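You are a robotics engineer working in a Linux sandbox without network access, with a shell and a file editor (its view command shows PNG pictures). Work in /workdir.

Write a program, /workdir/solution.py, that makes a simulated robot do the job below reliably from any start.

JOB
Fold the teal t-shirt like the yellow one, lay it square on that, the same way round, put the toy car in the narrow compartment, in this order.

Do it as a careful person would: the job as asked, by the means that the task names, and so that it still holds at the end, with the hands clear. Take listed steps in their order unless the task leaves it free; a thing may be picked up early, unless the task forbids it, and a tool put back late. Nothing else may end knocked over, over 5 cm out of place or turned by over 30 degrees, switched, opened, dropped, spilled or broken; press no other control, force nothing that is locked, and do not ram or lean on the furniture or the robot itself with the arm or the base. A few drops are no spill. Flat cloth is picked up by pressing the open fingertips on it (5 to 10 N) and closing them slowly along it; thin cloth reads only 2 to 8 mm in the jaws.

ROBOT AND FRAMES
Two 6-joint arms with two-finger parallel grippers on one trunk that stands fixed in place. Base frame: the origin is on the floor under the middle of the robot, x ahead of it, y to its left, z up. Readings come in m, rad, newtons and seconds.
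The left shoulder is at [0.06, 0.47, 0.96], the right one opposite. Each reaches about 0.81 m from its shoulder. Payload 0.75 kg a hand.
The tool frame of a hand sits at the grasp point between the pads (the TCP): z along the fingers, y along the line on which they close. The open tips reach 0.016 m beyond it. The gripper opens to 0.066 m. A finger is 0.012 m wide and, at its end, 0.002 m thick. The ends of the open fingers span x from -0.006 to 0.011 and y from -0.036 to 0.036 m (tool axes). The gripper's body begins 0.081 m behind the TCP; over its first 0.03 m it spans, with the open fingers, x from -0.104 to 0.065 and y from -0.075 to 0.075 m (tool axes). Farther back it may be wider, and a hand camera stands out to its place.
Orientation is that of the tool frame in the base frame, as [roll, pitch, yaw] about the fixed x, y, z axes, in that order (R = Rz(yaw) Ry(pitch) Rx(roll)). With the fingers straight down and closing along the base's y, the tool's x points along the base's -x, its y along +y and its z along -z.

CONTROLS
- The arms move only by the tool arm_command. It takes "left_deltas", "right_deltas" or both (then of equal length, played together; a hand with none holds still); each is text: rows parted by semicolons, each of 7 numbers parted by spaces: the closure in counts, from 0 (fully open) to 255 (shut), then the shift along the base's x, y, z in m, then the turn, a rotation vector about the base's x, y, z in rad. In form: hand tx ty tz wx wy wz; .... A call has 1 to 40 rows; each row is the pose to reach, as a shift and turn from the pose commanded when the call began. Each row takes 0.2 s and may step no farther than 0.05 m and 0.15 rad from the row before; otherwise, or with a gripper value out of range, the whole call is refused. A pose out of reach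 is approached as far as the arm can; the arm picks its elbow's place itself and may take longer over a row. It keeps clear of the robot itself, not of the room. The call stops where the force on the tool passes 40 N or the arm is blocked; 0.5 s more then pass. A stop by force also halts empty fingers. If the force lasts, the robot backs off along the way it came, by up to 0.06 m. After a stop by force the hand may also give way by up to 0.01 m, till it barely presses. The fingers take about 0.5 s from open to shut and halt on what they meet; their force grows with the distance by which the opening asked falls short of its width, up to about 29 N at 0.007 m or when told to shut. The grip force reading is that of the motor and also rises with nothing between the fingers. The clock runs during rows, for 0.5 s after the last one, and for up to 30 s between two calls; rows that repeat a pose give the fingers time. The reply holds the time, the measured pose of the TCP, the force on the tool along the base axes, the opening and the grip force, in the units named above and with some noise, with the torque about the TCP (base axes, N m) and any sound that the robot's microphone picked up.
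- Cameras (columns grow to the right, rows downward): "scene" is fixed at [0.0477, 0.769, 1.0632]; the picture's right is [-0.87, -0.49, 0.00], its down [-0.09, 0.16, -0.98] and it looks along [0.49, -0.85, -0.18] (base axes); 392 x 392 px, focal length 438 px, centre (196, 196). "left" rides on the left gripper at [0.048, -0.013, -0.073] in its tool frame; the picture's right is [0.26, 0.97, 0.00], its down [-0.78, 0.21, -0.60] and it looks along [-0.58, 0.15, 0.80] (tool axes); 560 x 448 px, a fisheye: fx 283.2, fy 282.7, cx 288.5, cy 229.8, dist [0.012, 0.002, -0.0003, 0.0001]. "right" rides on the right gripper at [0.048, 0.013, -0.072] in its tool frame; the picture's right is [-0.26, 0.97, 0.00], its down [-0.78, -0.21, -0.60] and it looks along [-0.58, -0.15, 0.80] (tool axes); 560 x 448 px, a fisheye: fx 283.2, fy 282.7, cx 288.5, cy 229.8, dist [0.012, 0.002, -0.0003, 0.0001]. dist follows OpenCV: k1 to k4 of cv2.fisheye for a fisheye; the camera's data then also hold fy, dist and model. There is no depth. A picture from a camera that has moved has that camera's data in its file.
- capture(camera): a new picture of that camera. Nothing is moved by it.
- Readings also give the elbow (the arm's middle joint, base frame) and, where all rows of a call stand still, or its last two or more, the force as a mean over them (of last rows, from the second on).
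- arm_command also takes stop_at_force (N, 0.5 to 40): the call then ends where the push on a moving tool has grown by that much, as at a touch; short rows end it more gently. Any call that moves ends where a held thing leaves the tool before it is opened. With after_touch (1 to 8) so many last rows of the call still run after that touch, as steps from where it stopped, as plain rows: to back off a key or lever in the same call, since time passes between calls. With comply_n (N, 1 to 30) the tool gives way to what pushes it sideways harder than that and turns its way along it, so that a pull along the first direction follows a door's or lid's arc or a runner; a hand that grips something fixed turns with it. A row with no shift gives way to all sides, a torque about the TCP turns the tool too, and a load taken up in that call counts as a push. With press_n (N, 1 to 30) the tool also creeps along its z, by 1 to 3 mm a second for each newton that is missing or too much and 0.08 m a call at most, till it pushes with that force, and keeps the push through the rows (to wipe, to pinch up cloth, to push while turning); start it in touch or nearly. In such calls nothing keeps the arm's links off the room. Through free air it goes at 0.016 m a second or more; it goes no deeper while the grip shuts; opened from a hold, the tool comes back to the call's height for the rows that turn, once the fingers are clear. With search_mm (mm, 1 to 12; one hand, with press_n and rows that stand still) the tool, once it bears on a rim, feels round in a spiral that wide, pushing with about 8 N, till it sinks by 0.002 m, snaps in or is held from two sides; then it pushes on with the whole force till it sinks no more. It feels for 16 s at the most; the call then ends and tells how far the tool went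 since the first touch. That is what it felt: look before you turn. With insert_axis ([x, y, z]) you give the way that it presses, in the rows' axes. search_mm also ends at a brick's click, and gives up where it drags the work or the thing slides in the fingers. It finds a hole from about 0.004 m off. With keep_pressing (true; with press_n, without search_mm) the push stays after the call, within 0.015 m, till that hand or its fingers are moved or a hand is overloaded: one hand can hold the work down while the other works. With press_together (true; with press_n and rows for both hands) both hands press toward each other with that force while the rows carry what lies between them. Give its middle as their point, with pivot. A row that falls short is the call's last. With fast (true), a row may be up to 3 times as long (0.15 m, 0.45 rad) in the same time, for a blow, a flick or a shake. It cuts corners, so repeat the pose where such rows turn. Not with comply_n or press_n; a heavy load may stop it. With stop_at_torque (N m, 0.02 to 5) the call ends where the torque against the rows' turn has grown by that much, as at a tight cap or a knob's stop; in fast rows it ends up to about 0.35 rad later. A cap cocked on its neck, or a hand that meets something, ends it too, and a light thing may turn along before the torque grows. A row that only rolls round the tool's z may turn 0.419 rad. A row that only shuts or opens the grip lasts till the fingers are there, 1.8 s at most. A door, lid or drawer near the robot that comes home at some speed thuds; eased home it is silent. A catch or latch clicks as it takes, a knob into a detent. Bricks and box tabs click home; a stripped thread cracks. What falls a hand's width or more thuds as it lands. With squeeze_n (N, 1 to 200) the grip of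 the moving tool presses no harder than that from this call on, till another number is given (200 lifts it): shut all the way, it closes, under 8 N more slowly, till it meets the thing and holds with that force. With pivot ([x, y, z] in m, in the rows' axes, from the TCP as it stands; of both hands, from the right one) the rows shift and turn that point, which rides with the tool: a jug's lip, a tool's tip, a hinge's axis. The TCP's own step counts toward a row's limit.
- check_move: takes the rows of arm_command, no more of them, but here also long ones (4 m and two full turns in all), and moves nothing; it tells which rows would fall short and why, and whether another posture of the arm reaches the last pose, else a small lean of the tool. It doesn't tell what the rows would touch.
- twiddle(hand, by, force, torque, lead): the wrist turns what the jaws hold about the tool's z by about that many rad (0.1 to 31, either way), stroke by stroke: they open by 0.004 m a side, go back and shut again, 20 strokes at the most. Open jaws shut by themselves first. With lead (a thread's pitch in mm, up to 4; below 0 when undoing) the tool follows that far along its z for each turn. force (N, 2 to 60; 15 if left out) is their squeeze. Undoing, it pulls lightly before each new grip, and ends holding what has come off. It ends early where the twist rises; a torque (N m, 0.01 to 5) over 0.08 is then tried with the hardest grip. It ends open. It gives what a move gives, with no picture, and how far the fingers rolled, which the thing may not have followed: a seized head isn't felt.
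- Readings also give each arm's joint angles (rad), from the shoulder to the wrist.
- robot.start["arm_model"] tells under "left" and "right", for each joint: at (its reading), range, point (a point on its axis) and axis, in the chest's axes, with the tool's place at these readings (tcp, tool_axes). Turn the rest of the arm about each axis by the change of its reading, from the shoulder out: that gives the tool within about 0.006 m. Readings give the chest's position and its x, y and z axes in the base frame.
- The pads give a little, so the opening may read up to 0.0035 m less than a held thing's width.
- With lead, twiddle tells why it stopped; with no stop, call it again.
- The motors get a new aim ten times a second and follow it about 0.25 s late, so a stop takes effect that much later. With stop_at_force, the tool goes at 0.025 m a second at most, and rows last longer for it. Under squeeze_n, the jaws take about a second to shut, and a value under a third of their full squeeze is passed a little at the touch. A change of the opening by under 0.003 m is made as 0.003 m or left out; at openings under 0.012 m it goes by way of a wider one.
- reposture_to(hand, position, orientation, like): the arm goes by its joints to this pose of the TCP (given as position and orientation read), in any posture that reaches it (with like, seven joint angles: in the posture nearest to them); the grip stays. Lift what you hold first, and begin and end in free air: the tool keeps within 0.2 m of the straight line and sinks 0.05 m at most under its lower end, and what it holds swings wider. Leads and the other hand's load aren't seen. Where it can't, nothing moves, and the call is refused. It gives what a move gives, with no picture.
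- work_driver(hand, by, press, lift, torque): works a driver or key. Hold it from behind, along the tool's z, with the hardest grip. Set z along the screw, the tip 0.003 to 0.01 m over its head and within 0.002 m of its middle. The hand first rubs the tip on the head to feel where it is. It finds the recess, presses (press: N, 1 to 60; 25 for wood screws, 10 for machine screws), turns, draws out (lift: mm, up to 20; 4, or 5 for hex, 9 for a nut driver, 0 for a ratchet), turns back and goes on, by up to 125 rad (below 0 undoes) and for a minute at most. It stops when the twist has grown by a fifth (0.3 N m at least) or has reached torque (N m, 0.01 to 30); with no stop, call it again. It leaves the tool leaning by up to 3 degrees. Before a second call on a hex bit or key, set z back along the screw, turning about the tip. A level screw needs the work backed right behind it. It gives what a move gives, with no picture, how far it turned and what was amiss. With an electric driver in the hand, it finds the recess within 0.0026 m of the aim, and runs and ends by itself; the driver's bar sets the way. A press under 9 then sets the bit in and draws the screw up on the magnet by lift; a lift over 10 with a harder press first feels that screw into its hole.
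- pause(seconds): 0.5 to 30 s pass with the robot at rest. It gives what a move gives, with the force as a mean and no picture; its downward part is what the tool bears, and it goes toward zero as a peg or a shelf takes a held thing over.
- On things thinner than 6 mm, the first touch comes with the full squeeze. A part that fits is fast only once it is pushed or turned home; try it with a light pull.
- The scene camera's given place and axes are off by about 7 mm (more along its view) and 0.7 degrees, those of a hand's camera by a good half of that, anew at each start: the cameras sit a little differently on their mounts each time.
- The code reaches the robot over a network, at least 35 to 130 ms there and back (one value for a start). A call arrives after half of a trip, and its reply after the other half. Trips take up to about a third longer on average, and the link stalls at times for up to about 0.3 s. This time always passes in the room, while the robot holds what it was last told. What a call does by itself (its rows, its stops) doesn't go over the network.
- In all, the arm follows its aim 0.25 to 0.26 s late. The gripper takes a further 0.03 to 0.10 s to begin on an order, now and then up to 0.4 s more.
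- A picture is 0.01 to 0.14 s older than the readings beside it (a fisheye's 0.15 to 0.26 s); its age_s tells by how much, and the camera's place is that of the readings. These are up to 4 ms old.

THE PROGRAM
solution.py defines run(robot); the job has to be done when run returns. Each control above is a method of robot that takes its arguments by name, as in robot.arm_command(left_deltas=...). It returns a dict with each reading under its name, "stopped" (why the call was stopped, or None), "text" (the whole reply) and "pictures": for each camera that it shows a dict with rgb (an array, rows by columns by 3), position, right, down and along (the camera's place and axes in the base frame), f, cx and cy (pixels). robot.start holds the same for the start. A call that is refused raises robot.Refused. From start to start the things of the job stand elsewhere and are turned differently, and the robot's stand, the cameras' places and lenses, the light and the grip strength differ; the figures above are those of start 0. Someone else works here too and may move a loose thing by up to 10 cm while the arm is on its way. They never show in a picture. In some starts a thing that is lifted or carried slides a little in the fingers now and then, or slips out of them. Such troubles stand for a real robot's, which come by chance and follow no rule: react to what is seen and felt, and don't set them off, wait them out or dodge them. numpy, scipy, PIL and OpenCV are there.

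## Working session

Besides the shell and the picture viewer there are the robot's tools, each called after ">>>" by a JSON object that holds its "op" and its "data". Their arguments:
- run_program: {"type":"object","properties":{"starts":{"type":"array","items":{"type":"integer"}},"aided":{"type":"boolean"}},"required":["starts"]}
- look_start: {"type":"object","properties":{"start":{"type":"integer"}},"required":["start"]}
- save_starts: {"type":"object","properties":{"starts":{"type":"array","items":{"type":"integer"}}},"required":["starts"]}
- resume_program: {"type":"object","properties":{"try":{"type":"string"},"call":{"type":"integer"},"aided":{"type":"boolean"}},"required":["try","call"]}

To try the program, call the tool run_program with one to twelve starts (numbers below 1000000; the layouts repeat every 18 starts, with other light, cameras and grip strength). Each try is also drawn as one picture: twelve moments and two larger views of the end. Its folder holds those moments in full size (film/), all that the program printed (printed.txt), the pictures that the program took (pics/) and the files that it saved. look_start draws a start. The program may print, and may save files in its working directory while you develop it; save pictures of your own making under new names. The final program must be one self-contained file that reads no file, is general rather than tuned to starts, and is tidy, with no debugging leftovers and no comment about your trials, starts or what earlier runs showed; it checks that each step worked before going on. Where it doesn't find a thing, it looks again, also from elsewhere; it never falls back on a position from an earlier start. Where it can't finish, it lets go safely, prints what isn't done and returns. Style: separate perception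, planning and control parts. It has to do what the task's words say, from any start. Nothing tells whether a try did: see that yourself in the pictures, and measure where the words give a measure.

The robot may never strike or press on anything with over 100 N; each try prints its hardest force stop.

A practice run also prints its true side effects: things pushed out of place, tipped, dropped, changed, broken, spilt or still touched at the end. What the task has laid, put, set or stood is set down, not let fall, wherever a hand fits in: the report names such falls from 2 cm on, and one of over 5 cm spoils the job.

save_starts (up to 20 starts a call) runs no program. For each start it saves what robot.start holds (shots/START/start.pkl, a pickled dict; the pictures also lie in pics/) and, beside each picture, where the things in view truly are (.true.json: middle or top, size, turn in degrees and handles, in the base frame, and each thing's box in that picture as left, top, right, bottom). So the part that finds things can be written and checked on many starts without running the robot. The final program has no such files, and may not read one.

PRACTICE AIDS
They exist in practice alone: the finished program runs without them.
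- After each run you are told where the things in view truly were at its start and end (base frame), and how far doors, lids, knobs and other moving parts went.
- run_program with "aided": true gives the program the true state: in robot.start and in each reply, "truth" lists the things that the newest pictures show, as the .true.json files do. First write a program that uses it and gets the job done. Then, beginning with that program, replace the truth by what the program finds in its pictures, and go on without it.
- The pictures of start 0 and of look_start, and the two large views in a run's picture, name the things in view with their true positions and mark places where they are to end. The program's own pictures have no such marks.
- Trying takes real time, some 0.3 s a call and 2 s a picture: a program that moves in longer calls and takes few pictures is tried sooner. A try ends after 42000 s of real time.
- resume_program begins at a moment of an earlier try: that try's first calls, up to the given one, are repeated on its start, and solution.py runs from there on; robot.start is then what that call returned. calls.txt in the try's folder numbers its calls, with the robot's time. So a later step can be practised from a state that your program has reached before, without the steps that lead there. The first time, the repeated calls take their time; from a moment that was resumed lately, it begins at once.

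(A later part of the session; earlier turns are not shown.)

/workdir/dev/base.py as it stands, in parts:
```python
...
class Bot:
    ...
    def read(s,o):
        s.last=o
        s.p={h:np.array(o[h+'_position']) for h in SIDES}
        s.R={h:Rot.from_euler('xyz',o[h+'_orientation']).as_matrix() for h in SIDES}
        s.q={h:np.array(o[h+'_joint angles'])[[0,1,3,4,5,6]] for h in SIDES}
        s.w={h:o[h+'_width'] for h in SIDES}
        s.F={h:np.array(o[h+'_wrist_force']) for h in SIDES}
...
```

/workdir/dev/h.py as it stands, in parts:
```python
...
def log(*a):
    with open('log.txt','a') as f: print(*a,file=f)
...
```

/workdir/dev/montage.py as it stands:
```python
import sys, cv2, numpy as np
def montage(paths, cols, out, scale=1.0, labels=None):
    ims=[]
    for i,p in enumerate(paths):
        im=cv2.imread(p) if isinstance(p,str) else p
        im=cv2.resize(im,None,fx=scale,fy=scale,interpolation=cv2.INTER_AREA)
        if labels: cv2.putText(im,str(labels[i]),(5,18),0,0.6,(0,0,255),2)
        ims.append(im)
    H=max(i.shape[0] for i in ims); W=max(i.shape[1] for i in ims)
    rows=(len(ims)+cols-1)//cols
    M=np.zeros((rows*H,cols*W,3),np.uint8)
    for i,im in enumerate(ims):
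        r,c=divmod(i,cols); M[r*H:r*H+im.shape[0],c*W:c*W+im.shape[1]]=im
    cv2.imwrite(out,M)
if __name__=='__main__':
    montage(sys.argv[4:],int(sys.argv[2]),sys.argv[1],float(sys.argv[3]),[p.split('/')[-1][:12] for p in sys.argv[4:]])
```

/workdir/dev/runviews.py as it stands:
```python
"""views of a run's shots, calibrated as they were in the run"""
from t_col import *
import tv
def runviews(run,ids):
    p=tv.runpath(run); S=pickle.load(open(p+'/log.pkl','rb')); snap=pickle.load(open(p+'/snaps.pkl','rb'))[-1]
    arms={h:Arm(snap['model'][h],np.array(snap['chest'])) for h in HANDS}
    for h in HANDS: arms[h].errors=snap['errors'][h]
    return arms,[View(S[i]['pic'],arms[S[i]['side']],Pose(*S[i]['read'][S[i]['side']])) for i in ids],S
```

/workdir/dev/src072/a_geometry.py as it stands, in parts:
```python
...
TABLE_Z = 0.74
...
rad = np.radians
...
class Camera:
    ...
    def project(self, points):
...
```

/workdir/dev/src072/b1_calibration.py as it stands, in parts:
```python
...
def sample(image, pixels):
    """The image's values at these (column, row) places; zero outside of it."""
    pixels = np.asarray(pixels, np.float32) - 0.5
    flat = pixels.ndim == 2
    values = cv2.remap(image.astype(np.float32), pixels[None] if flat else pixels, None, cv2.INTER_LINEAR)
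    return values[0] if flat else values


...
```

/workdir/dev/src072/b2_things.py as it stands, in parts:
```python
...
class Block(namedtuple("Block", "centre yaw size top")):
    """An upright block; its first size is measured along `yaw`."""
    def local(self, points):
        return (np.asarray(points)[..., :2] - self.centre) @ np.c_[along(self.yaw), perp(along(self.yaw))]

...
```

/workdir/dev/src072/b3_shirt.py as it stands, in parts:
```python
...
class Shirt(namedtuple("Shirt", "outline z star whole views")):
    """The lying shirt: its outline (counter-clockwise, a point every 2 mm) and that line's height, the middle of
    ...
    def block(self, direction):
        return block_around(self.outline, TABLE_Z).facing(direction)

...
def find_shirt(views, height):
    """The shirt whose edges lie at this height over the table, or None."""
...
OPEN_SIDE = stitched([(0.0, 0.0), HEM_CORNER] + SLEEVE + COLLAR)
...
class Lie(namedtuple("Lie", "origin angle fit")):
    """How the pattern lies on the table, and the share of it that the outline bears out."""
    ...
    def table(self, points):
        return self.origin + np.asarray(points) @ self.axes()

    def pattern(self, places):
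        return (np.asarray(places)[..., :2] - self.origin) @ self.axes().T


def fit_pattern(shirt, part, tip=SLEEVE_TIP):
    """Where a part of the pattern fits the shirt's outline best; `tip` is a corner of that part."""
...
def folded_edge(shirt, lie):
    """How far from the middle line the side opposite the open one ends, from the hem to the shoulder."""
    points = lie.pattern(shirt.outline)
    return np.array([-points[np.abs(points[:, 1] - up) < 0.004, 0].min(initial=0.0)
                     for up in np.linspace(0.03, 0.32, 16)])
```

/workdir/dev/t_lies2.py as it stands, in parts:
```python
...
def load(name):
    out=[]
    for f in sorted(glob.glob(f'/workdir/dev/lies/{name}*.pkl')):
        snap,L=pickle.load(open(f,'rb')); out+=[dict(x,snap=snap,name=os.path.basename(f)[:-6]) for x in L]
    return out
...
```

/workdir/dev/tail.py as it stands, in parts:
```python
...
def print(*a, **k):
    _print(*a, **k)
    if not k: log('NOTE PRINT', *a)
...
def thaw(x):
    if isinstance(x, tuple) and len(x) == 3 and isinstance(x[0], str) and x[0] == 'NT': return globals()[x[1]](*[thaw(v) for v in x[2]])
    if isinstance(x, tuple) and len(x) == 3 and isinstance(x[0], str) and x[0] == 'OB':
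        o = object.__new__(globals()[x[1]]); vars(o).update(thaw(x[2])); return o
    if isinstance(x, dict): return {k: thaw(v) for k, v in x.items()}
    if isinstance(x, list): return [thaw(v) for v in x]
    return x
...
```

View /workdir/dev/t.png

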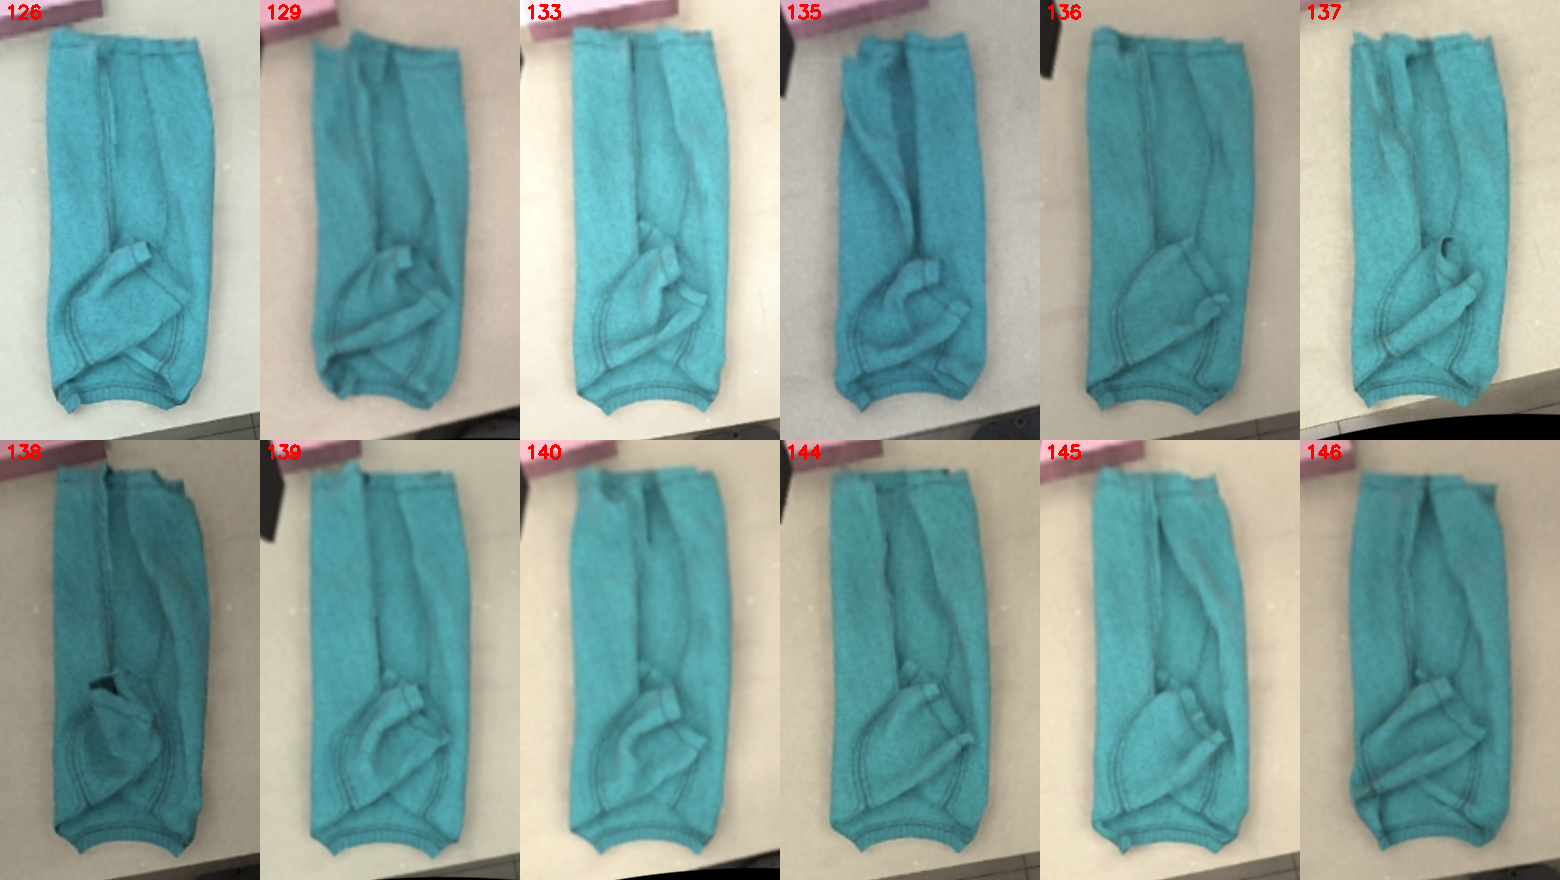

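```bash
cd /workdir/dev; cat > t_lo.py <<'EOF'
from h import *
from t_rs import K,thaw
rows=[]
for d in sum((sorted(glob.glob('/workdir/runs/'+p+'*')) for p in sys.argv[1].split(',')),[]):
    run=os.path.basename(d); L=open(d+'/log.txt').read().splitlines()
    st=[(i,l.split()[2]) for i,l in enumerate(L) if l.startswith('NOTE STEP')]+[(len(L),'end')]
    def info(k):
        seg=L[st[k][0]:st[k+1][0]]
        m=[x for x in (re.match(r'NOTE find_shirt n=\d+ shot=(\d+) c=\[(.*?)\] yaw=(\S+) size=\[(.*?)\] star=(.*) whole',l) for l in seg) if x]
        m=m[min(1,len(m)-1)]
        B=Block(np.array(m[2].split(),float),rad(float(m[3])),np.array(m[4].split(),float),0.74)
        s=[l for l in seg if l.startswith(f'  shot {m[1]} ')][0]
        t=re.match(r'\s+shot \d+ \w+ (\[\[.*\]\]) (\[.*\]) ',s)
        return B,t and np.array(eval(t[1]))[:,:2],t and np.array(eval(t[2]))[:2],None if m[5]=='None' else np.array(m[5].strip('[]').split(),float)
    near=thaw(pickle.load(open(d+'/snaps.pkl','rb'))[2]['job'])['bench'].near
    for k,(i,n) in enumerate(st[:-1]):
        if not(n=='fold_across' and st[k+1][1]=='lay_on_pile'): continue
        s,c0,n0,_=info(k); p,c1,n1,star=info(k+1)
        if c0 is None or c1 is None or star is None: continue
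        r=[near*1000,*(s.centre*1000),np.degrees(s.yaw),c0[:2,1].mean()*1000,c1[:2,1].mean()*1000,p.centre[1]*1000,np.degrees(p.yaw),s.local(c0[:2])[:,1].mean()*1000,p.local(c1[:2])[:,1].mean()*1000,s.local(n0)[1]*1000,p.local(n1)[1]*1000,p.local(star)[1]*1000,s.size[1]*1000,p.size[1]*1000]
        rows.append(r); print(run,' '.join('%5.0f'%x for x in r))
print('             near   sx    sy   syaw hem0y hem1y    py  pyaw hemS  hemP  nkS   nkP  star   sw    pw')
print('mean        ',' '.join('%5.0f'%x for x in np.mean(rows,0))); print('sd          ',' '.join('%5.0f'%x for x in np.std(rows,0)))
EOF
python3 t_lo.py 060_,062_,071_,072_
```

```text
060_start104   232   448   130   -13   130   166   133    -8    40    42    30    26     5   154   189
060_start104   232   446   124   -15    74   122   132    -6    -2    -3    35    19    -3   156   181
060_start106   233   421   137     1   122   124   122    -1   -18     2     1    14    -7   158   192
060_start108   333   540   137   -11   124   138   122     0    22    16    19    16    -1   159   188
060_start108   333   545   133   -10   124   154   126    -2    23    31     6    11    -4   153   182
062_start123   236   452   133   -10   108   134   125    -2     7    11    -9    -7   -11   145   179
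062_start124   234   446   131   -13   107   124   119     0    18     5    12    21    -6   159   174
062_start125   280   499   133    -9   127   150   123     0    20    26    12     6   -12   162   198
062_start126   333   543   136   -12   137   158   127     0    38    30    14    14    -7   150   183
062_start127   334   558   133   -11   126   162   129    -1    26    34    13    12   -11   151   191
062_start128   284   497   130   -15    86   124   125    -2     4     2    19    16    -7   165   179
062_start129   235   453   135   -11   103   164   152    -4     1    15    32     4   -11   162   174
062_start130   335   553   134    -9   124   149   133     2    17    14    15     3    -4   162   190
062_start131   237   451   134   -10   116   132   119     4    14     9    -8   -10   -13   150   176
062_start132   231   448   132   -15   100   122   117     5    12     1    21    14   -12   169   187
062_start133   281   501   136   -12   139   161   123     0    39    38    -1    -8    -7   146   171
062_start133   281   504   138   -10   122   150   130     2    15    18    30    15   -10   147   171
062_start134   336   551   137   -10   117   127   120    -2    10     9     8     7    -7   166   200
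071_start135   275   497   143   -10   124   128   127     0    12     2    16    14    -8   161   187
071_start136   335   549   141   -11   116   120   121     0     8    -2    22    13    -2   167   186
071_start137   381   556   145   -13   117   136   131    -1    13     5     3   -11   -19   173   192
071_start139   331   544   141   -12   119   134   123     4    15     7    11     6   -13   167   200
071_start141   238   454   127   -12   105   123   121    -4    15     6    -8    -0   -11   148   184
071_start142   234   450   134   -11   115   131   119     5    15     7     6     6    -4   154   175
071_start143   287   508   137   -12   116   139   119    -1    14    21    16    17   -10   160   192
071_start144   334   549   134   -11   114   128   119     0    13     8    11     6    -7   166   194
071_start145   333   545   138   -13   112   128   121    -2    13     9    26    19    -2   162   187
071_start146   284   502   135   -11   115   118   116     2    14     0     6    -3   -13   162   192
072_start126   333   546   136   -11   114   127   121     0    11     6    17    11    -9   165   194
072_start129   235   445   125   -14    96   147   130    -0    14    16    28    20    -8   153   180
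072_start133   282   498   136    -9   114   136   126    -2     6    13    -2     1   -10   153   187
072_start135   275   492   144   -12   140   146   125    -1    32    22     9     7   -10   149   172
072_start136   335   547   141   -11   119   140   126    -0    11    14    22    10    -6   166   188
072_start137   383   556   145   -13   120   134   125    -4    16    14    13     3    -6   157   173
072_start138   231   442   137   -10   122   138   123    -1    17    16     5     3   -17   155   180
072_start139   332   545   137   -11   115   124   117     1    13     6     5     3    -2   156   185
072_start140   227   440   139   -14   111   127   124    -3    16     7     5   -12    -5   159   181
072_start144   333   543   134   -10   128   147   123    -1    25    25    -0   -11    -6   158   184
072_start145   333   547   139   -12   128   146   126     6    26    15     9   -12   -15   154   189
072_start146   284   500   133    -9   114   123   123     1     9    -1     5    -4   -19   160   190
             near   sx    sy   syaw hem0y hem1y    py  pyaw hemS  hemP  nkS   nkP  star   sw    pw
mean           290   503   136   -11   117   137   125    -0    15    13    12     6    -8   158   185
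sd              47    44     5     3    13    13     6     3    11    11    11    10     5     7     8
```

```bash
cd /workdir/dev; cat t_nk.py; python3 t_nk.py 072_
```

```text
"""true neck point drawn on the last view of each step"""
from h import *
from runviews import runviews
ims=[];lab=[]
for run in sys.argv[1].split(','):
    d='/workdir/runs/'+run; L=open(d+'/log.txt').read().splitlines()
    st=[(i,l.split()[2]) for i,l in enumerate(L) if l.startswith('NOTE STEP')]+[(len(L),'end')]
    names=[n for _,n in st]; kc=len(names)-1-names[::-1].index('check_pile'); ks=max(k for k in range(kc) if names[k]=='fold_side')
    for k in (ks,ks+1,ks+2,ks+3,kc):
        m=[re.match(r'NOTE find_shirt n=(\d+) shot=(\d+)',l) for l in L[st[k][0]:st[k+1][0]]]; m=[x for x in m if x][-1]
        ids=list(range(int(m[2])-int(m[1])+1,int(m[2])+1)); arms,V,S=runviews(run,ids)
        t=[t for i in ids for t in S[i]['truth'] if t['name'].startswith('teal')][-1]; n=np.array(t['neck'])
        sh=find_shirt(V,n[2]-TABLE_Z+0.005); b=sh.block(np.pi/2 if k<ks+2 else np.pi if k==ks+2 else 0)
        fr=b._replace(centre=b.at((b.local(n)[0]-0.03,0 if k>ks else b.local(n)[1])))
        g=np.stack(np.meshgrid(np.arange(0.07,-0.07,-0.00075),np.arange(0.115,-0.115,-0.00075),indexing='ij'),-1); P=np.dstack([fr.at(g),np.full(g.shape[:2],n[2])])
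        v=max(V,key=lambda v:(sample(~v.hidden,v.project(P))>0.99).sum()); px=v.project(P)
        im=np.dstack([sample(v.rgb[...,c],px) for c in (2,1,0)]).astype(np.uint8).copy(); q=fr.local(n)
        cv2.circle(im,(int((0.115-q[1])/0.00075),int((0.07-q[0])/0.00075)),3,(0,0,255),-1); ims.append(im); lab.append(f'{run[9:]} {b.local(n)[1]*1000:.0f} z{n[2]:.3f}')
montage(ims,5,'/workdir/dev/t.png',1,lab)Traceback (most recent call last):
  File "/workdir/dev/t_nk.py", line 6, in <module>
    d='/workdir/runs/'+run; L=open(d+'/log.txt').read().splitlines()
                              ~~~~^^^^^^^^^^^^^^
FileNotFoundError: [Errno 2] No such file or directory: '/workdir/runs/072_/log.txt'
```

```bash
cd /workdir/dev; python3 t_nk.py 072_start129,072_start126,072_start135,072_start140,072_start139,072_start138
```

```text
(no output)
```

View /workdir/dev/t.png

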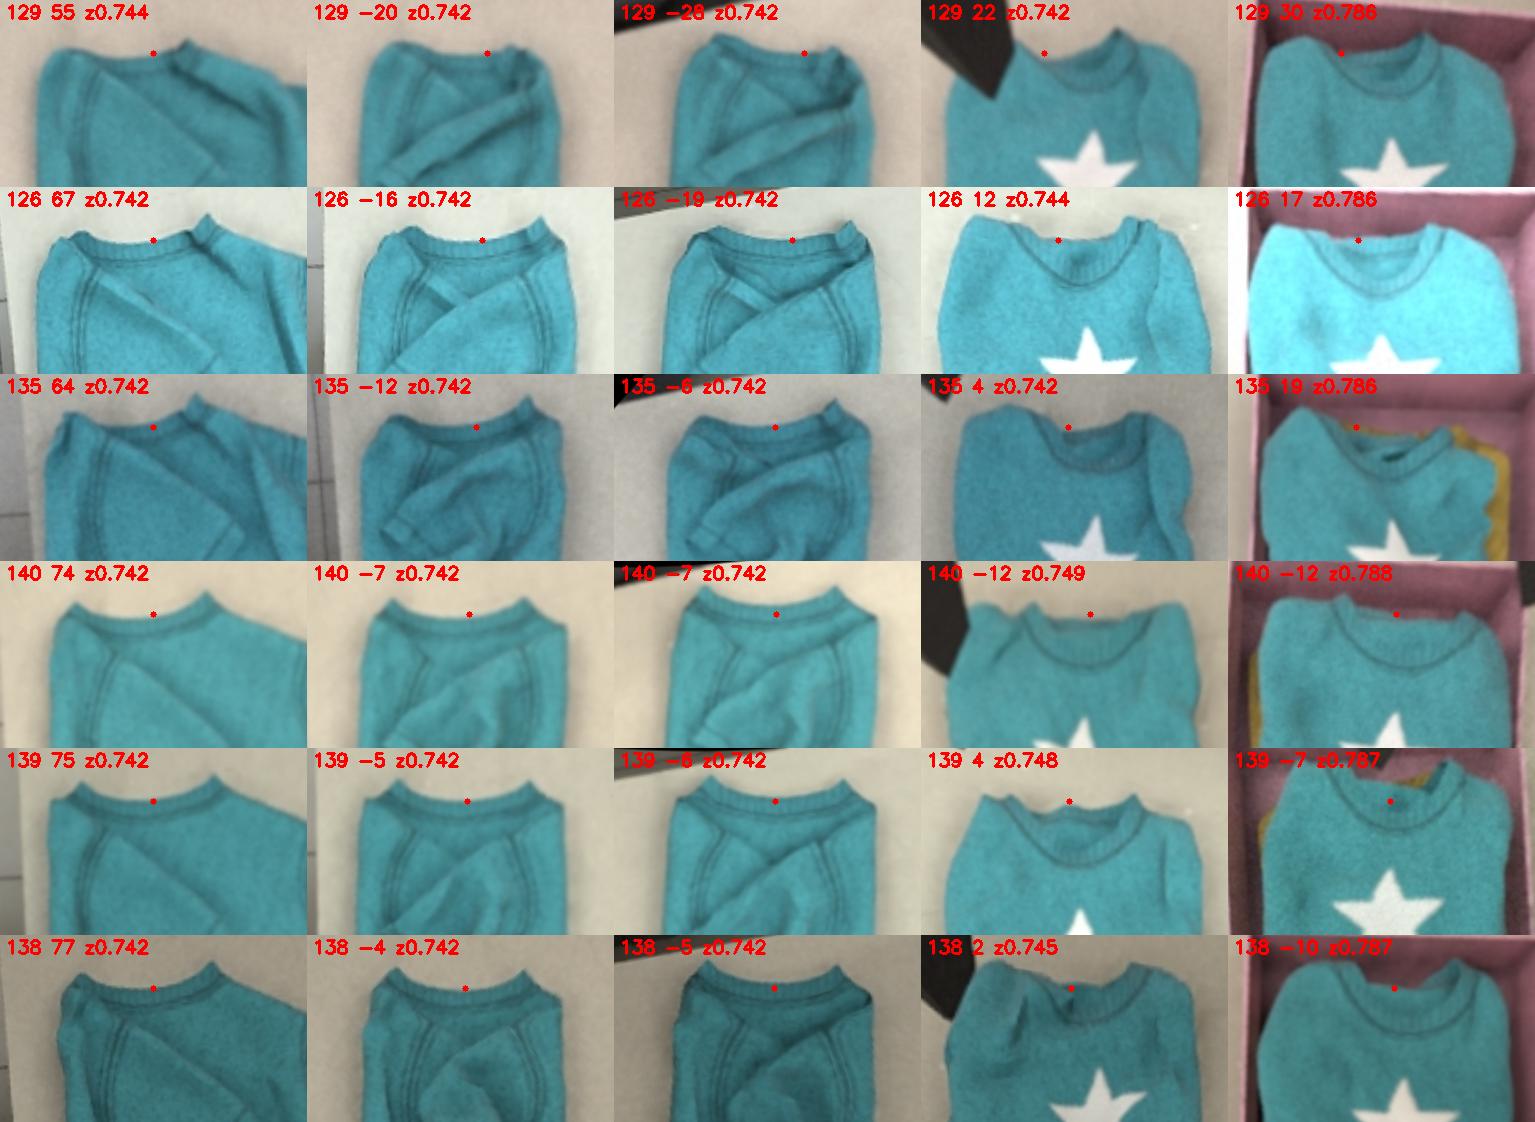

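```bash
cd /workdir/dev; ls -la t_neck*.py t_nk.py t_lies*.py necks*.pkl; head -50 t_neck3.py; echo; echo ------; head -40 t_neck2.py; ls lies | head; ls lies | wc -l; ls ../runs | awk -F_ '{print $1}' | uniq -c | tail -25 | tr '\n' ' '; df -h /workdir | tail -1
```

```text
-rw-r--r-- 1 agent agent 16888218 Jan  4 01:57 necks0.pkl
-rw-r--r-- 1 agent agent  1407111 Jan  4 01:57 necks1.pkl
-rw-r--r-- 1 agent agent     1248 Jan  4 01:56 t_lies.py
-rw-r--r-- 1 agent agent     1548 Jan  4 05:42 t_lies2.py
-rw-r--r-- 1 agent agent     1766 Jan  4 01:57 t_neck.py
-rw-r--r-- 1 agent agent     1027 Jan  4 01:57 t_neck2.py
-rw-r--r-- 1 agent agent      753 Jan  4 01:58 t_neck3.py
-rw-r--r-- 1 agent agent     1566 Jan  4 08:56 t_nk.py
from t_neck2 import *
def neckline(view, lie, z=TABLE_Z+0.004):
    light = np.log(cv2.GaussianBlur(view.rgb[..., 1].astype(np.float32), (0, 0), 0.7) + 4)
    spokes = along(rad(np.arange(-150, -29, 2.5))).T
    darkness = []
    for shift in itertools.product(np.arange(-0.006, 0.0061, 0.001), repeat=2):
        arcs = lie.table(np.add((0, 0.367), shift) + np.multiply.outer(0.055 + np.array([-0.005, 0, 0.005]), spokes))
        inner, seam, outer = sample(light, view.project(np.insert(arcs, 2, z, axis=2))).reshape(3, 7, 7).mean(2)
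        darkness.append(np.sort(np.minimum(inner, outer) - seam)[1])
    return max(darkness)
for x,v,lie in sorted(necks(),key=lambda e:e[0]['face']): print(x['face']+x['run'][9:],f'{neckline(v,lie):.3f}',end='  ')

------
from h import *
def necks():
    for f in sorted(glob.glob('/workdir/dev/necks*.pkl')):
        for x in pickle.load(open(f,'rb')):
            if x['face']=='X': continue
            snap,s=x['snap'],x['shot']; a=Arm(snap['model'][s['side']],np.array(snap['chest'])); a.errors=snap['errors'][s['side']]
            yield x,View(dict(s['pic'],rgb=cv2.imdecode(s['pic']['rgb'],1)),a,Pose(*s['read'][s['side']])),Lie(*x['lie'])
if __name__=='__main__':
    ims=[];lab=[]
    for x,v,lie in sorted(necks(),key=lambda e:e[0]['face']):
        g=np.stack(np.meshgrid(np.arange(-0.08,0.08,0.001),np.arange(0.40,0.24,-0.001)),-1); P=lie.table(g); P=np.dstack([P,np.full(P.shape[:2],TABLE_Z+0.004)])
        uv=v.project(P).astype(np.float32); im=cv2.remap(v.rgb,uv[...,0]-0.5,uv[...,1]-0.5,cv2.INTER_CUBIC)[...,1].astype(float); m=np.median(im[50:90,30:130])
        ims.append(np.dstack([np.clip(128+500*np.log((im+1)/m),0,255).astype(np.uint8)]*3)); lab.append(x['face']+x['run'][9:])
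    montage(ims,10,'/workdir/dev/t.png',1,lab)
055_start58_0.pkl
055_start58_1.pkl
055_start58_2.pkl
055_start58_3.pkl
056_start72_0.pkl
056_start73_0.pkl
056_start74_0.pkl
056_start76_0.pkl
056_start77_0.pkl
056_start78_0.pkl
42
      2 048       2 049       2 050       4 051       8 052      12 053       1 054      12 055      12 056       1 057       1 058      12 059      12 060      12 061      12 062       1 063       1 064       1 065       1 066       1 067       1 068       1 069       1 070      12 071      12 072 /dev/vda        252G   13G   70G  15% /
```

```bash
cd /workdir/dev; cat > t_nk2.py <<'EOF'
"""true neck in the pattern's frame before the side fold, and in the end"""
from h import *
from runviews import runviews
CACHE='/workdir/dev/nk.pkl'; K=pickle.load(open(CACHE,'rb')) if os.path.exists(CACHE) else {}
for d in sum((sorted(glob.glob('/workdir/runs/'+p+'*')) for p in sys.argv[1].split(',')),[]):
    run=os.path.basename(d)
    if run in K: continue
    L=open(d+'/log.txt').read().splitlines()
    st=[(i,l.split()[2]) for i,l in enumerate(L) if l.startswith('NOTE STEP')]+[(len(L),'end')]
    names=[n for _,n in st]
    if 'check_pile' not in names: continue
    kc=names.index('check_pile'); ks=max(k for k in range(kc) if names[k]=='fold_side')
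    def ids(k):
        m=[re.match(r'NOTE find_shirt n=(\d+) shot=(\d+)',l) for l in L[st[k][0]:st[k+1][0]]]; m=[x for x in m if x][-1]
        return list(range(int(m[2])-int(m[1])+1,int(m[2])+1))
    try: I=[ids(k) for k in (ks,ks+1,kc)]
    except IndexError: continue
    arms,V,S=runviews(run,sum(I,[])); out=[]; o=0
    for i,h in zip(I,(0.004,0.008,0.064)):
        t=[t for j in i for t in S[j]['truth'] or [] if t['name'].startswith('teal')]
        if not t: break
        sh=find_shirt(V[o:o+len(i)],h)
        if h==0.004:
            lie=fit_pattern(sh,OPEN_SIDE)
            g=np.stack(np.meshgrid(np.arange(-0.11,0.25,0.0015),np.arange(0.40,-0.02,-0.0015)),-1); P=lie.table(g); P=np.dstack([P,np.full(P.shape[:2],TABLE_Z+0.004)])
            v=max(V[:len(i)],key=lambda v:(sample(~v.hidden,v.project(P))>0.99).sum()); px=v.project(P)
            im=np.dstack([sample(v.rgb[...,c],px) for c in (2,1,0)]).astype(np.uint8).copy()
        o+=len(i); out.append((tuple(sh[:4]),t[-1]))
    if len(out)==3: K[run]=(out,tuple(lie),im,names[:ks+1].count('fold_side')); pickle.dump(K,open(CACHE,'wb'))
R=[]
for run,(out,lie,im,n) in K.items():
    lie=Lie(*lie); (a,ta),(b,tb),(c,tc)=[(Shirt(*s,[]),t) for s,t in out]
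    B=b.block(np.pi/2); C=c.block(0.0)
    if c.star is None: continue
    R.append((run,im,np.array([lie.pattern(ta['neck'])[0],np.median(folded_edge(a,lie)),folded_edge(a,lie)[-2],-B.local(tb['neck'])[1],B.size[1],C.local(tc['neck'])[1],C.local(c.star)[1],C.size[1]])*1000,lie.fit))
R.sort(key=lambda r:r[2][5])
print('run neck0 folded foldedtop neckstrip w  neckend star w')
for r in R: print(r[0],r[2].round().astype(int),'%.2f'%r[3])
X=np.array([r[2] for r in R]); print(X.mean(0).round(1),X.std(0).round(1)); print(np.corrcoef(X.T).round(2))
S=R[:6]+R[-12:]
montage([r[1] for r in S],6,'/workdir/dev/t.png',1,[r[0][:3]+r[0][9:]+' %.0f %.0f'%(r[2][0],r[2][5]) for r in S])
EOF
time python3 t_nk2.py 059_,060_,062_,071_,072_
```

```text
run neck0 folded foldedtop neckstrip w  neckend star w
072_start140 [ 10  75  69   7 154 -13  -3 176] 0.87
062_start129 [ 24  88  69  30 160 -11  -3 174] 1.00
072_start144 [  5  73  73   0 156 -11  -3 180] 0.96
071_start141 [  4  64  60 -10 147 -11  -4 180] 1.00
062_start131 [  6  55  51  -8 150 -10  -6 186] 1.00
072_start138 [ 10  64  60   5 153 -10 -15 182] 0.95
071_start146 [ 13  71  71   5 161  -9 -13 208] 0.98
072_start133 [ 10  72  65   0 149  -8 -12 178] 1.00
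062_start123 [  6  61  55 -10 143  -7 -13 177] 1.00
072_start139 [  6  78  74   6 154  -5  -4 178] 0.90
072_start145 [ 16  65  63   5 154  -4  -7 191] 0.98
060_start106 [  7  63  65   4 148  -3   2 184] 1.00
060_start108 [  9  73  73   9 150  -3  -3 184] 0.98
072_start146 [ 14  75  71   4 159  -2 -14 191] 1.00
062_start132 [ 20  90  61  23 165   0  -9 186] 1.00
071_start142 [  8  76  63   3 155   1  -7 179] 0.99
062_start124 [ 12  72  61  11 157   2   0 177] 1.00
059_start90 [ 11  83  71  16 157   4   7 159] 0.97
062_start134 [ 11  77  73   5 165   7  -5 199] 0.98
059_start96 [ 17  98  75  29 162   7   9 176] 0.99
059_start95 [  7  78  69   5 149   8   3 186] 0.98
071_start145 [ 17  89  75  22 160   8  -2 183] 1.00
072_start136 [ 15  84  78  20 162   8  -5 185] 0.99
059_start88 [ 24  81  72  36 151   9   0 183] 0.99
071_start139 [ 21  84  73  21 164   9  -7 196] 0.96
062_start130 [ 10  82  75  14 158  10  -2 198] 1.00
062_start127 [ 23  67  61   5 155  12 -11 187] 0.92
062_start125 [ 18  66  66   5 158  12  -6 195] 1.00
072_start137 [ 14  83  70  15 154  14  -6 180] 1.00
072_start135 [ 24  63  60  12 148  15  -6 170] 1.00
059_start98 [ 16  82  74  15 153  15  -6 187] 1.00
072_start126 [ 15  86  78  16 165  16   0 190] 0.97
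062_start128 [ 14  82  70  20 159  17  -2 184] 0.98
062_start133 [ 11  67  61  -1 146  18 -17 184] 1.00
059_start89 [  5  68  73   3 155  18  -3 187] 1.00
071_start136 [ 17  87  75  22 163  21   1 184] 0.98
071_start143 [ 19  72  65   9 157  22  -7 200] 1.00
072_start129 [ 39  67  57  20 152  27  -6 182] 0.97
059_start93 [ 22  82  75  21 151  28  -7 183] 0.99
060_start104 [ 24  85  82  29 152  30   4 183] 1.00
062_start126 [ 23  80  72  14 151  31  -1 189] 0.98
[ 14.6  75.8  68.3  11.1 155.1   6.4  -4.7 184.4] [ 7.1  9.4  6.8 10.8  5.6 12.5  5.6  8.5]
[[ 1.    0.29  0.07  0.68  0.21  0.58  0.04  0.05]
 [ 0.29  1.    0.74  0.79  0.63  0.29  0.51 -0.07]
 [ 0.07  0.74  1.    0.56  0.48  0.33  0.49  0.15]
 [ 0.68  0.79  0.56  1.    0.47  0.47  0.49 -0.11]
 [ 0.21  0.63  0.48  0.47  1.    0.08  0.19  0.32]
 [ 0.58  0.29  0.33  0.47  0.08  1.    0.23  0.17]
 [ 0.04  0.51  0.49  0.49  0.19  0.23  1.   -0.32]
 [ 0.05 -0.07  0.15 -0.11  0.32  0.17 -0.32  1.  ]]
real	0m34.413s
user	0m33.190s
sys	0m1.630s
```

View /workdir/dev/t.png

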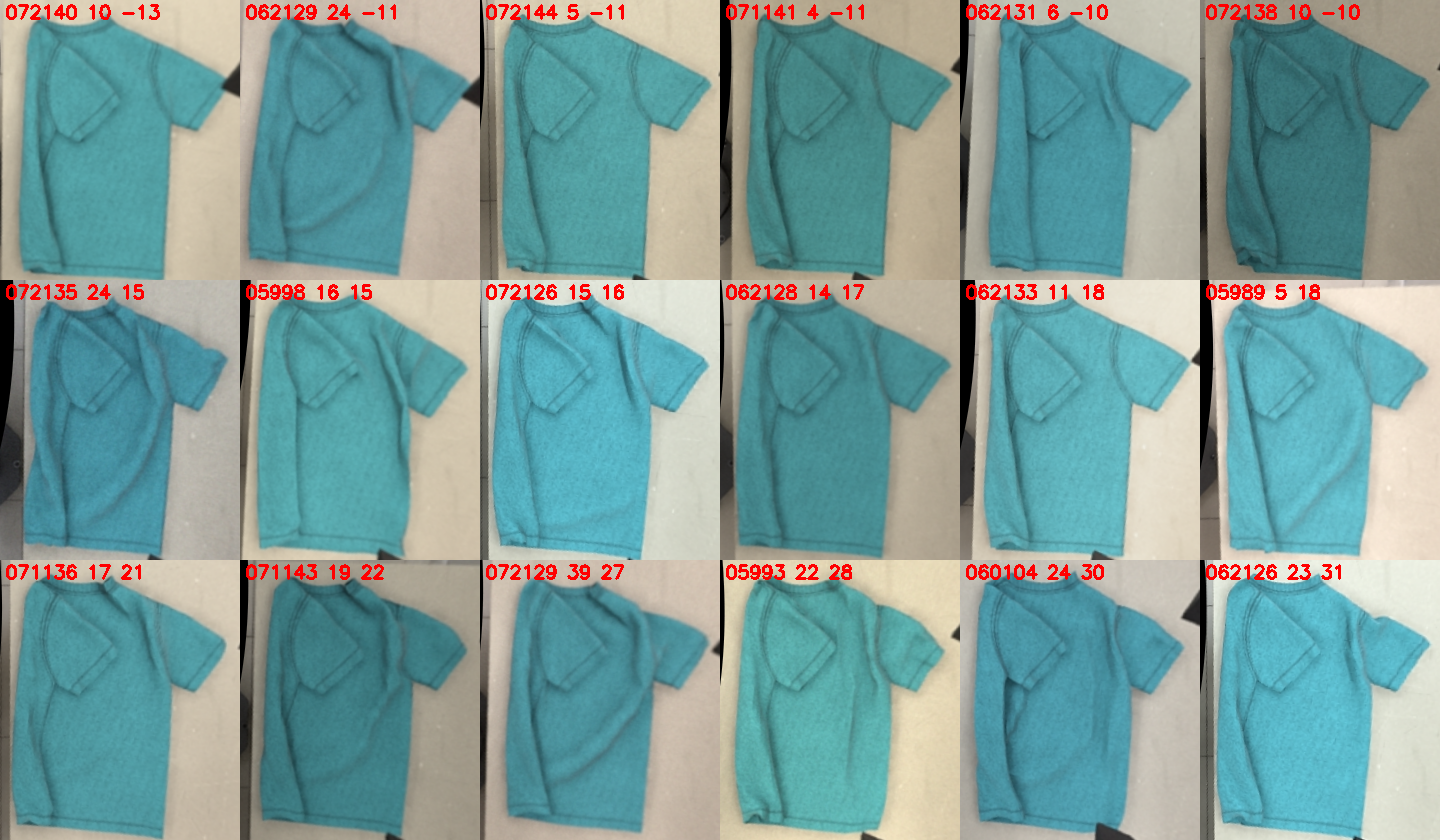

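```bash
cd /workdir/dev; awk '/NOTE STEP spread/{c++} c>=1' ../runs/072_start129/log.txt | cut -c1-220 | head -62
```

```text
NOTE STEP spread after call 34 t=31.9 real=129
  #35 t=52.3 (139s) make_room_for right tip=[ 0.3016 -0.2488  0.9963] e=[ 1.5  1.1 -3.7] eR=[-0.1  0.2  0. ] w=0.0659 m=0.77 F=[8.8, 7.6, 2.9]
  #36 t=53.5 (140s) views_of left tip=[0.4739 0.3033 1.0945] e=[ 3.7 -1.6 -6.5] eR=[ 0.2  0.1 -0.1] w=0.0659 m=0.31 F=[-1.6, -1.2, -7.4]
  shot 16 left [[0.431, 0.33, 0.742], [0.514, 0.255, 0.741], [0.572, 0.271, 0.741], [0.414, 0.402, 0.741]] [0.578, 0.339, 0.742] 0.8
NOTE find_shirt n=1 shot=16 c=[0.516 0.335] yaw=30 size=[0.189 0.218] star=None whole=True
  #39 t=56.7 (144s) views_of left tip=[0.4724 0.3567 1.0948] e=[ 3.9  0.7 -6.1] eR=[0.1 0.7 0. ] w=0.0659 m=0.32 F=[20.6, -5.6, 10.7]
  shot 17 left [[0.431, 0.33, 0.742], [0.514, 0.255, 0.741], [0.572, 0.271, 0.741], [0.414, 0.402, 0.741]] [0.578, 0.339, 0.742] 0.8
NOTE find_shirt n=2 shot=17 c=[0.516 0.334] yaw=28 size=[0.19  0.216] star=None whole=True
NOTE fit_pattern [0.602 0.601] 143 fit=0.48
NOTE fit_pattern [0.335 0.119] -21 fit=0.50
NOTE open_sleeves []
NOTE corner_to_lift (array([0.405, 0.397]), 81)
  #42 t=61.8 (148s) spread right tip=[ 0.4638 -0.0851  0.9656] e=[ 1.6 -0.3 -4.5] eR=[-0.6  0.1 -0.1] w=0.0659 m=0.65 F=[-14.8, -6.2, 0.5]
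  #43 t=64.8 (150s) pinch left tip=[0.4157 0.3906 0.7663] e=[0.8 0.9 1.3] eR=[-0.1  0.1 -0.2] w=0.03 m=0.46 F=[2.6, -1.5, 5.7]
  #44 t=66.2 (164s) move left tip=[0.4155 0.3873 0.7415] e=[ 1.5 -1.5  3.8] eR=[-0.1 -0.5  0.3] w=0.03 m=0.51 F=[1.2, 1.5, 12.1]
  #45 t=68.2 (211s) _logged_set left tip=[0.416  0.3863 0.7411] e=[ 2.  -2.5  3.4] eR=[-0.2 -0.6  0.3] w=0.0043 m=0.51 F=[-2.0, 0.8, 13.1]
NOTE SHUT {'left': (0.0043, [0.416, 0.386, 0.741])}
  #46 t=72.6 (308s) move left tip=[0.4208 0.1201 1.3373] e=[ 0.8  0.1 -2.7] eR=[-0.   0.2  0.1] w=0.0039 m=0.48 F=[-10.0, 10.8, -19.3]
  shot 18 right [[0.423, 0.186, 1.054], [0.444, 0.054, 0.898], [0.407, 0.123, 0.914], [0.42, 0.12, 1.325]] [0.449, 0.188, 1.125] 1.346
  #49 t=77.6 (391s) move right tip=[0.2486 0.0322 0.9673] e=[-0.8 -0.4 -2.7] eR=[-0.2  0.5  0.4] w=0.0659 m=0.24 F=[0.7, -12.9, 0.4]
  shot 19 right [[0.419, 0.179, 1.052], [0.449, 0.054, 0.898], [0.404, 0.113, 0.915], [0.419, 0.12, 1.325]] [0.448, 0.183, 1.123] 1.346
NOTE hanging_ends ([[0.451, 0.118, 0.909], [0.446, 0.052, 0.913]], array([0.421, 0.119, 1.337]))
NOTE free_approach -35
  #52 t=81.2 (441s) move right tip=[0.4548 0.053  0.9038] e=[ 1.4 -2.5 -4.9] eR=[-0.5  0.4 -0.3] w=0.055 m=0.47 F=[-7.3, -12.3, 4.2]
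  #53 t=82.4 (459s) _logged_set right tip=[0.4559 0.0543 0.9035] e=[ 2.4 -1.2 -5. ] eR=[-0.4  0.2  0. ] w=0.0024 m=0.47 F=[-4.0, -7.6, 2.7]
NOTE SHUT {'right': (0.0024, [0.456, 0.054, 0.904])}
  #54 t=90.7 (585s) move left tip=[0.2859 0.4123 0.7611] e=[ 1.  -0.7  1.1] eR=[-0.2 -0.2 -0.3] w=0.0039 m=0.18 F=[3.7, 0.2, 6.5]
  #54 t=90.7 (585s) move right tip=[ 0.2842 -0.0003  0.7593] e=[-0.7 -0.3 -0.7] eR=[ 0.   0.2 -0.3] w=0.0024 m=0.22 F=[2.8, 3.9, 4.8]
  #55 t=92.2 (604s) _logged_set left tip=[0.2855 0.4122 0.7601] e=[ 0.6 -0.8  0.1] eR=[-0.2 -0.2 -0.4] w=0.03 m=0.34 F=[2.0, 0.7, 7.5]
  #56 t=93.6 (618s) move left tip=[0.2837 0.4129 0.8577] e=[-1.2 -0.  -2.3] eR=[0.3 0.3 0.1] w=0.03 m=0.45 F=[-0.1, 0.1, -10.3]
  #57 t=96.6 (650s) views_of left tip=[0.3387 0.1218 1.0969] e=[-0.1  0.4 -4. ] eR=[ 0.3 -0.3 -0. ] w=0.0659 m=0.30 F=[-12.2, 14.4, -12.0]
  shot 20 left [[0.44, 0.153, 0.742], [0.276, -0.01, 0.753], [0.563, 0.083, 0.743], [0.294, 0.432, 0.741]] [0.498, 0.309, 0.742] 0.781
NOTE find_shirt n=1 shot=20 c=[0.415 0.225] yaw=1 size=[0.286 0.413] star=[0.3987 0.2376] whole=False
NOTE fit_pattern [0.205 0.087] -52 fit=1.00
  #60 t=101.1 (700s) pinch left tip=[0.5272 0.2334 0.7627] e=[ 0.4  1.7 -2.3] eR=[ 0.  -0.1  0.1] w=0.0259 m=0.37 F=[3.8, -0.3, 3.8]
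  #61 t=102.5 (723s) move left tip=[0.5252 0.2296 0.7414] e=[ 1.  -1.5  3.3] eR=[-0.1 -0.3  0. ] w=0.0259 m=0.36 F=[3.1, -1.9, 11.0]
  #62 t=105.0 (768s) _logged_set left tip=[0.5263 0.2283 0.7412] e=[ 2.1 -2.7  3. ] eR=[-0.1 -0.7 -0.1] w=0.0029 m=0.36 F=[0.8, -0.6, 12.0]
NOTE SHUT {'left': (0.0029, [0.526, 0.228, 0.741])}
  #64 t=115.1 (906s) move left tip=[0.2917 0.2984 0.7584] e=[ 1.7 -3.5  0.4] eR=[-0.  -0.1  0.3] w=0.0025 m=0.16 F=[3.1, -0.8, 6.1]
  #64 t=115.1 (906s) move right tip=[ 0.2594 -0.0382  0.7627] e=[-0.6 -0.2 -2.3] eR=[ 0.   0.2 -0.1] w=0.0024 m=0.17 F=[2.1, 5.4, 3.0]
  #65 t=117.1 (934s) move right tip=[ 0.3223 -0.0384  0.756 ] e=[ 0.3 -0.4 -1. ] eR=[-0.2  0.3 -0. ] w=0.0024 m=0.45 F=[-7.3, -12.1, 4.6]
  #66 t=118.7 (955s) _logged_set left tip=[0.288  0.301  0.7562] e=[-2.  -0.9 -1.8] eR=[0.2 0.1 0.1] w=0.0255 m=0.42 F=[3.5, -3.6, 2.8]
  #66 t=118.7 (955s) _logged_set right tip=[ 0.3239 -0.0364  0.7556] e=[ 1.9  1.6 -1.4] eR=[ 0.3  0.  -0.1] w=0.0253 m=0.45 F=[-5.6, -6.0, 2.1]
  #67 t=120.0 (972s) move left tip=[0.2885 0.2996 0.8525] e=[-1.5 -2.3 -5.5] eR=[0.2 0.4 0.3] w=0.0255 m=0.51 F=[-0.4, -0.3, -9.5]
  #67 t=120.0 (972s) move right tip=[ 0.3242 -0.0389  0.851 ] e=[ 2.2 -0.9 -6. ] eR=[-0.4  0.3 -0.2] w=0.0253 m=0.50 F=[-1.3, -1.0, -7.5]
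NOTE STEP fold_side after call 67 t=120.0 real=972
  #68 t=122.2 (974s) make_room_for right tip=[ 0.3006 -0.248   0.9968] e=[ 0.5  1.9 -3.2] eR=[-0.1  0.3  0. ] w=0.0654 m=0.70 F=[7.9, 8.5, 1.8]
  #69 t=125.2 (976s) views_of left tip=[0.3376 0.1    1.0985] e=[-1.2 -1.4 -2.4] eR=[-0.1  0.  -0. ] w=0.0655 m=0.25 F=[-12.3, 17.1, -14.0]
  shot 21 left [[0.467, -0.059, 0.742], [0.323, -0.042, 0.75], [0.406, 0.216, 0.751], [0.562, 0.237, 0.745]] [0.368, 0.306, 0.744] 0.775
NOTE find_shirt n=1 shot=21 c=[0.406 0.126] yaw=-6 size=[0.287 0.361] star=None whole=False
  #72 t=128.4 (979s) views_of left tip=[0.3389 0.1515 1.0949] e=[ 1.9 -1.1 -6.1] eR=[0.5 0.3 0.2] w=0.0655 m=0.26 F=[13.8, -15.4, 9.9]
  shot 22 left [[0.467, -0.059, 0.742], [0.323, -0.042, 0.75], [0.406, 0.216, 0.751], [0.562, 0.237, 0.745]] [0.368, 0.306, 0.744] 0.775
NOTE find_shirt n=2 shot=22 c=[0.405 0.126] yaw=-6 size=[0.287 0.361] star=None whole=True
NOTE fit_pattern [ 0.338 -0.055] 1 fit=0.97
NOTE folded_edge [67 69 69 70 72 71 71 68 67 65 63 62 62 59 57 54]
  #75 t=134.5 (984s) pinch left tip=[0.532  0.2368 0.763 ] e=[-2.   1.8 -2. ] eR=[0.1 0.5 0.3] w=0.0231 m=0.26 F=[4.1, -1.5, 5.4]
  #76 t=135.9 (998s) move left tip=[0.5331 0.2358 0.7415] e=[-0.5  1.5  3.8] eR=[0.1 0.3 0.2] w=0.0231 m=0.26 F=[-13.5, 6.6, 13.4]
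  #77 t=137.8 (1032s) _logged_set left tip=[0.5352 0.2326 0.7414] e=[ 1.6 -1.7  3.7] eR=[-0.3 -0.5  0.6] w=0.0025 m=0.26 F=[-7.9, 3.8, 12.3]
NOTE SHUT {'left': (0.0025, [0.535, 0.233, 0.741])}
  #78 t=140.8 (1082s) pinch right tip=[ 0.4524 -0.0403  0.7614] e=[-3.2 -0.5 -3.8] eR=[-0.6  0.1  0.4] w=0.0304 m=0.23 F=[1.8, 2.8, 3.7]
  #79 t=142.2 (1106s) move right tip=[ 0.4583 -0.042   0.743 ] e=[1.9 0.1 4.7] eR=[-0.  -0.4  0.4] w=0.0304 m=0.18 F=[-0.8, 0.6, 11.5]
  #80 t=144.2 (1148s) _logged_set right tip=[ 0.4606 -0.0422  0.743 ] e=[ 4.2 -0.2  4.7] eR=[ 0.3 -0.7  0.2] w=0.0029 m=0.18 F=[0.0, 1.3, 10.0]
```

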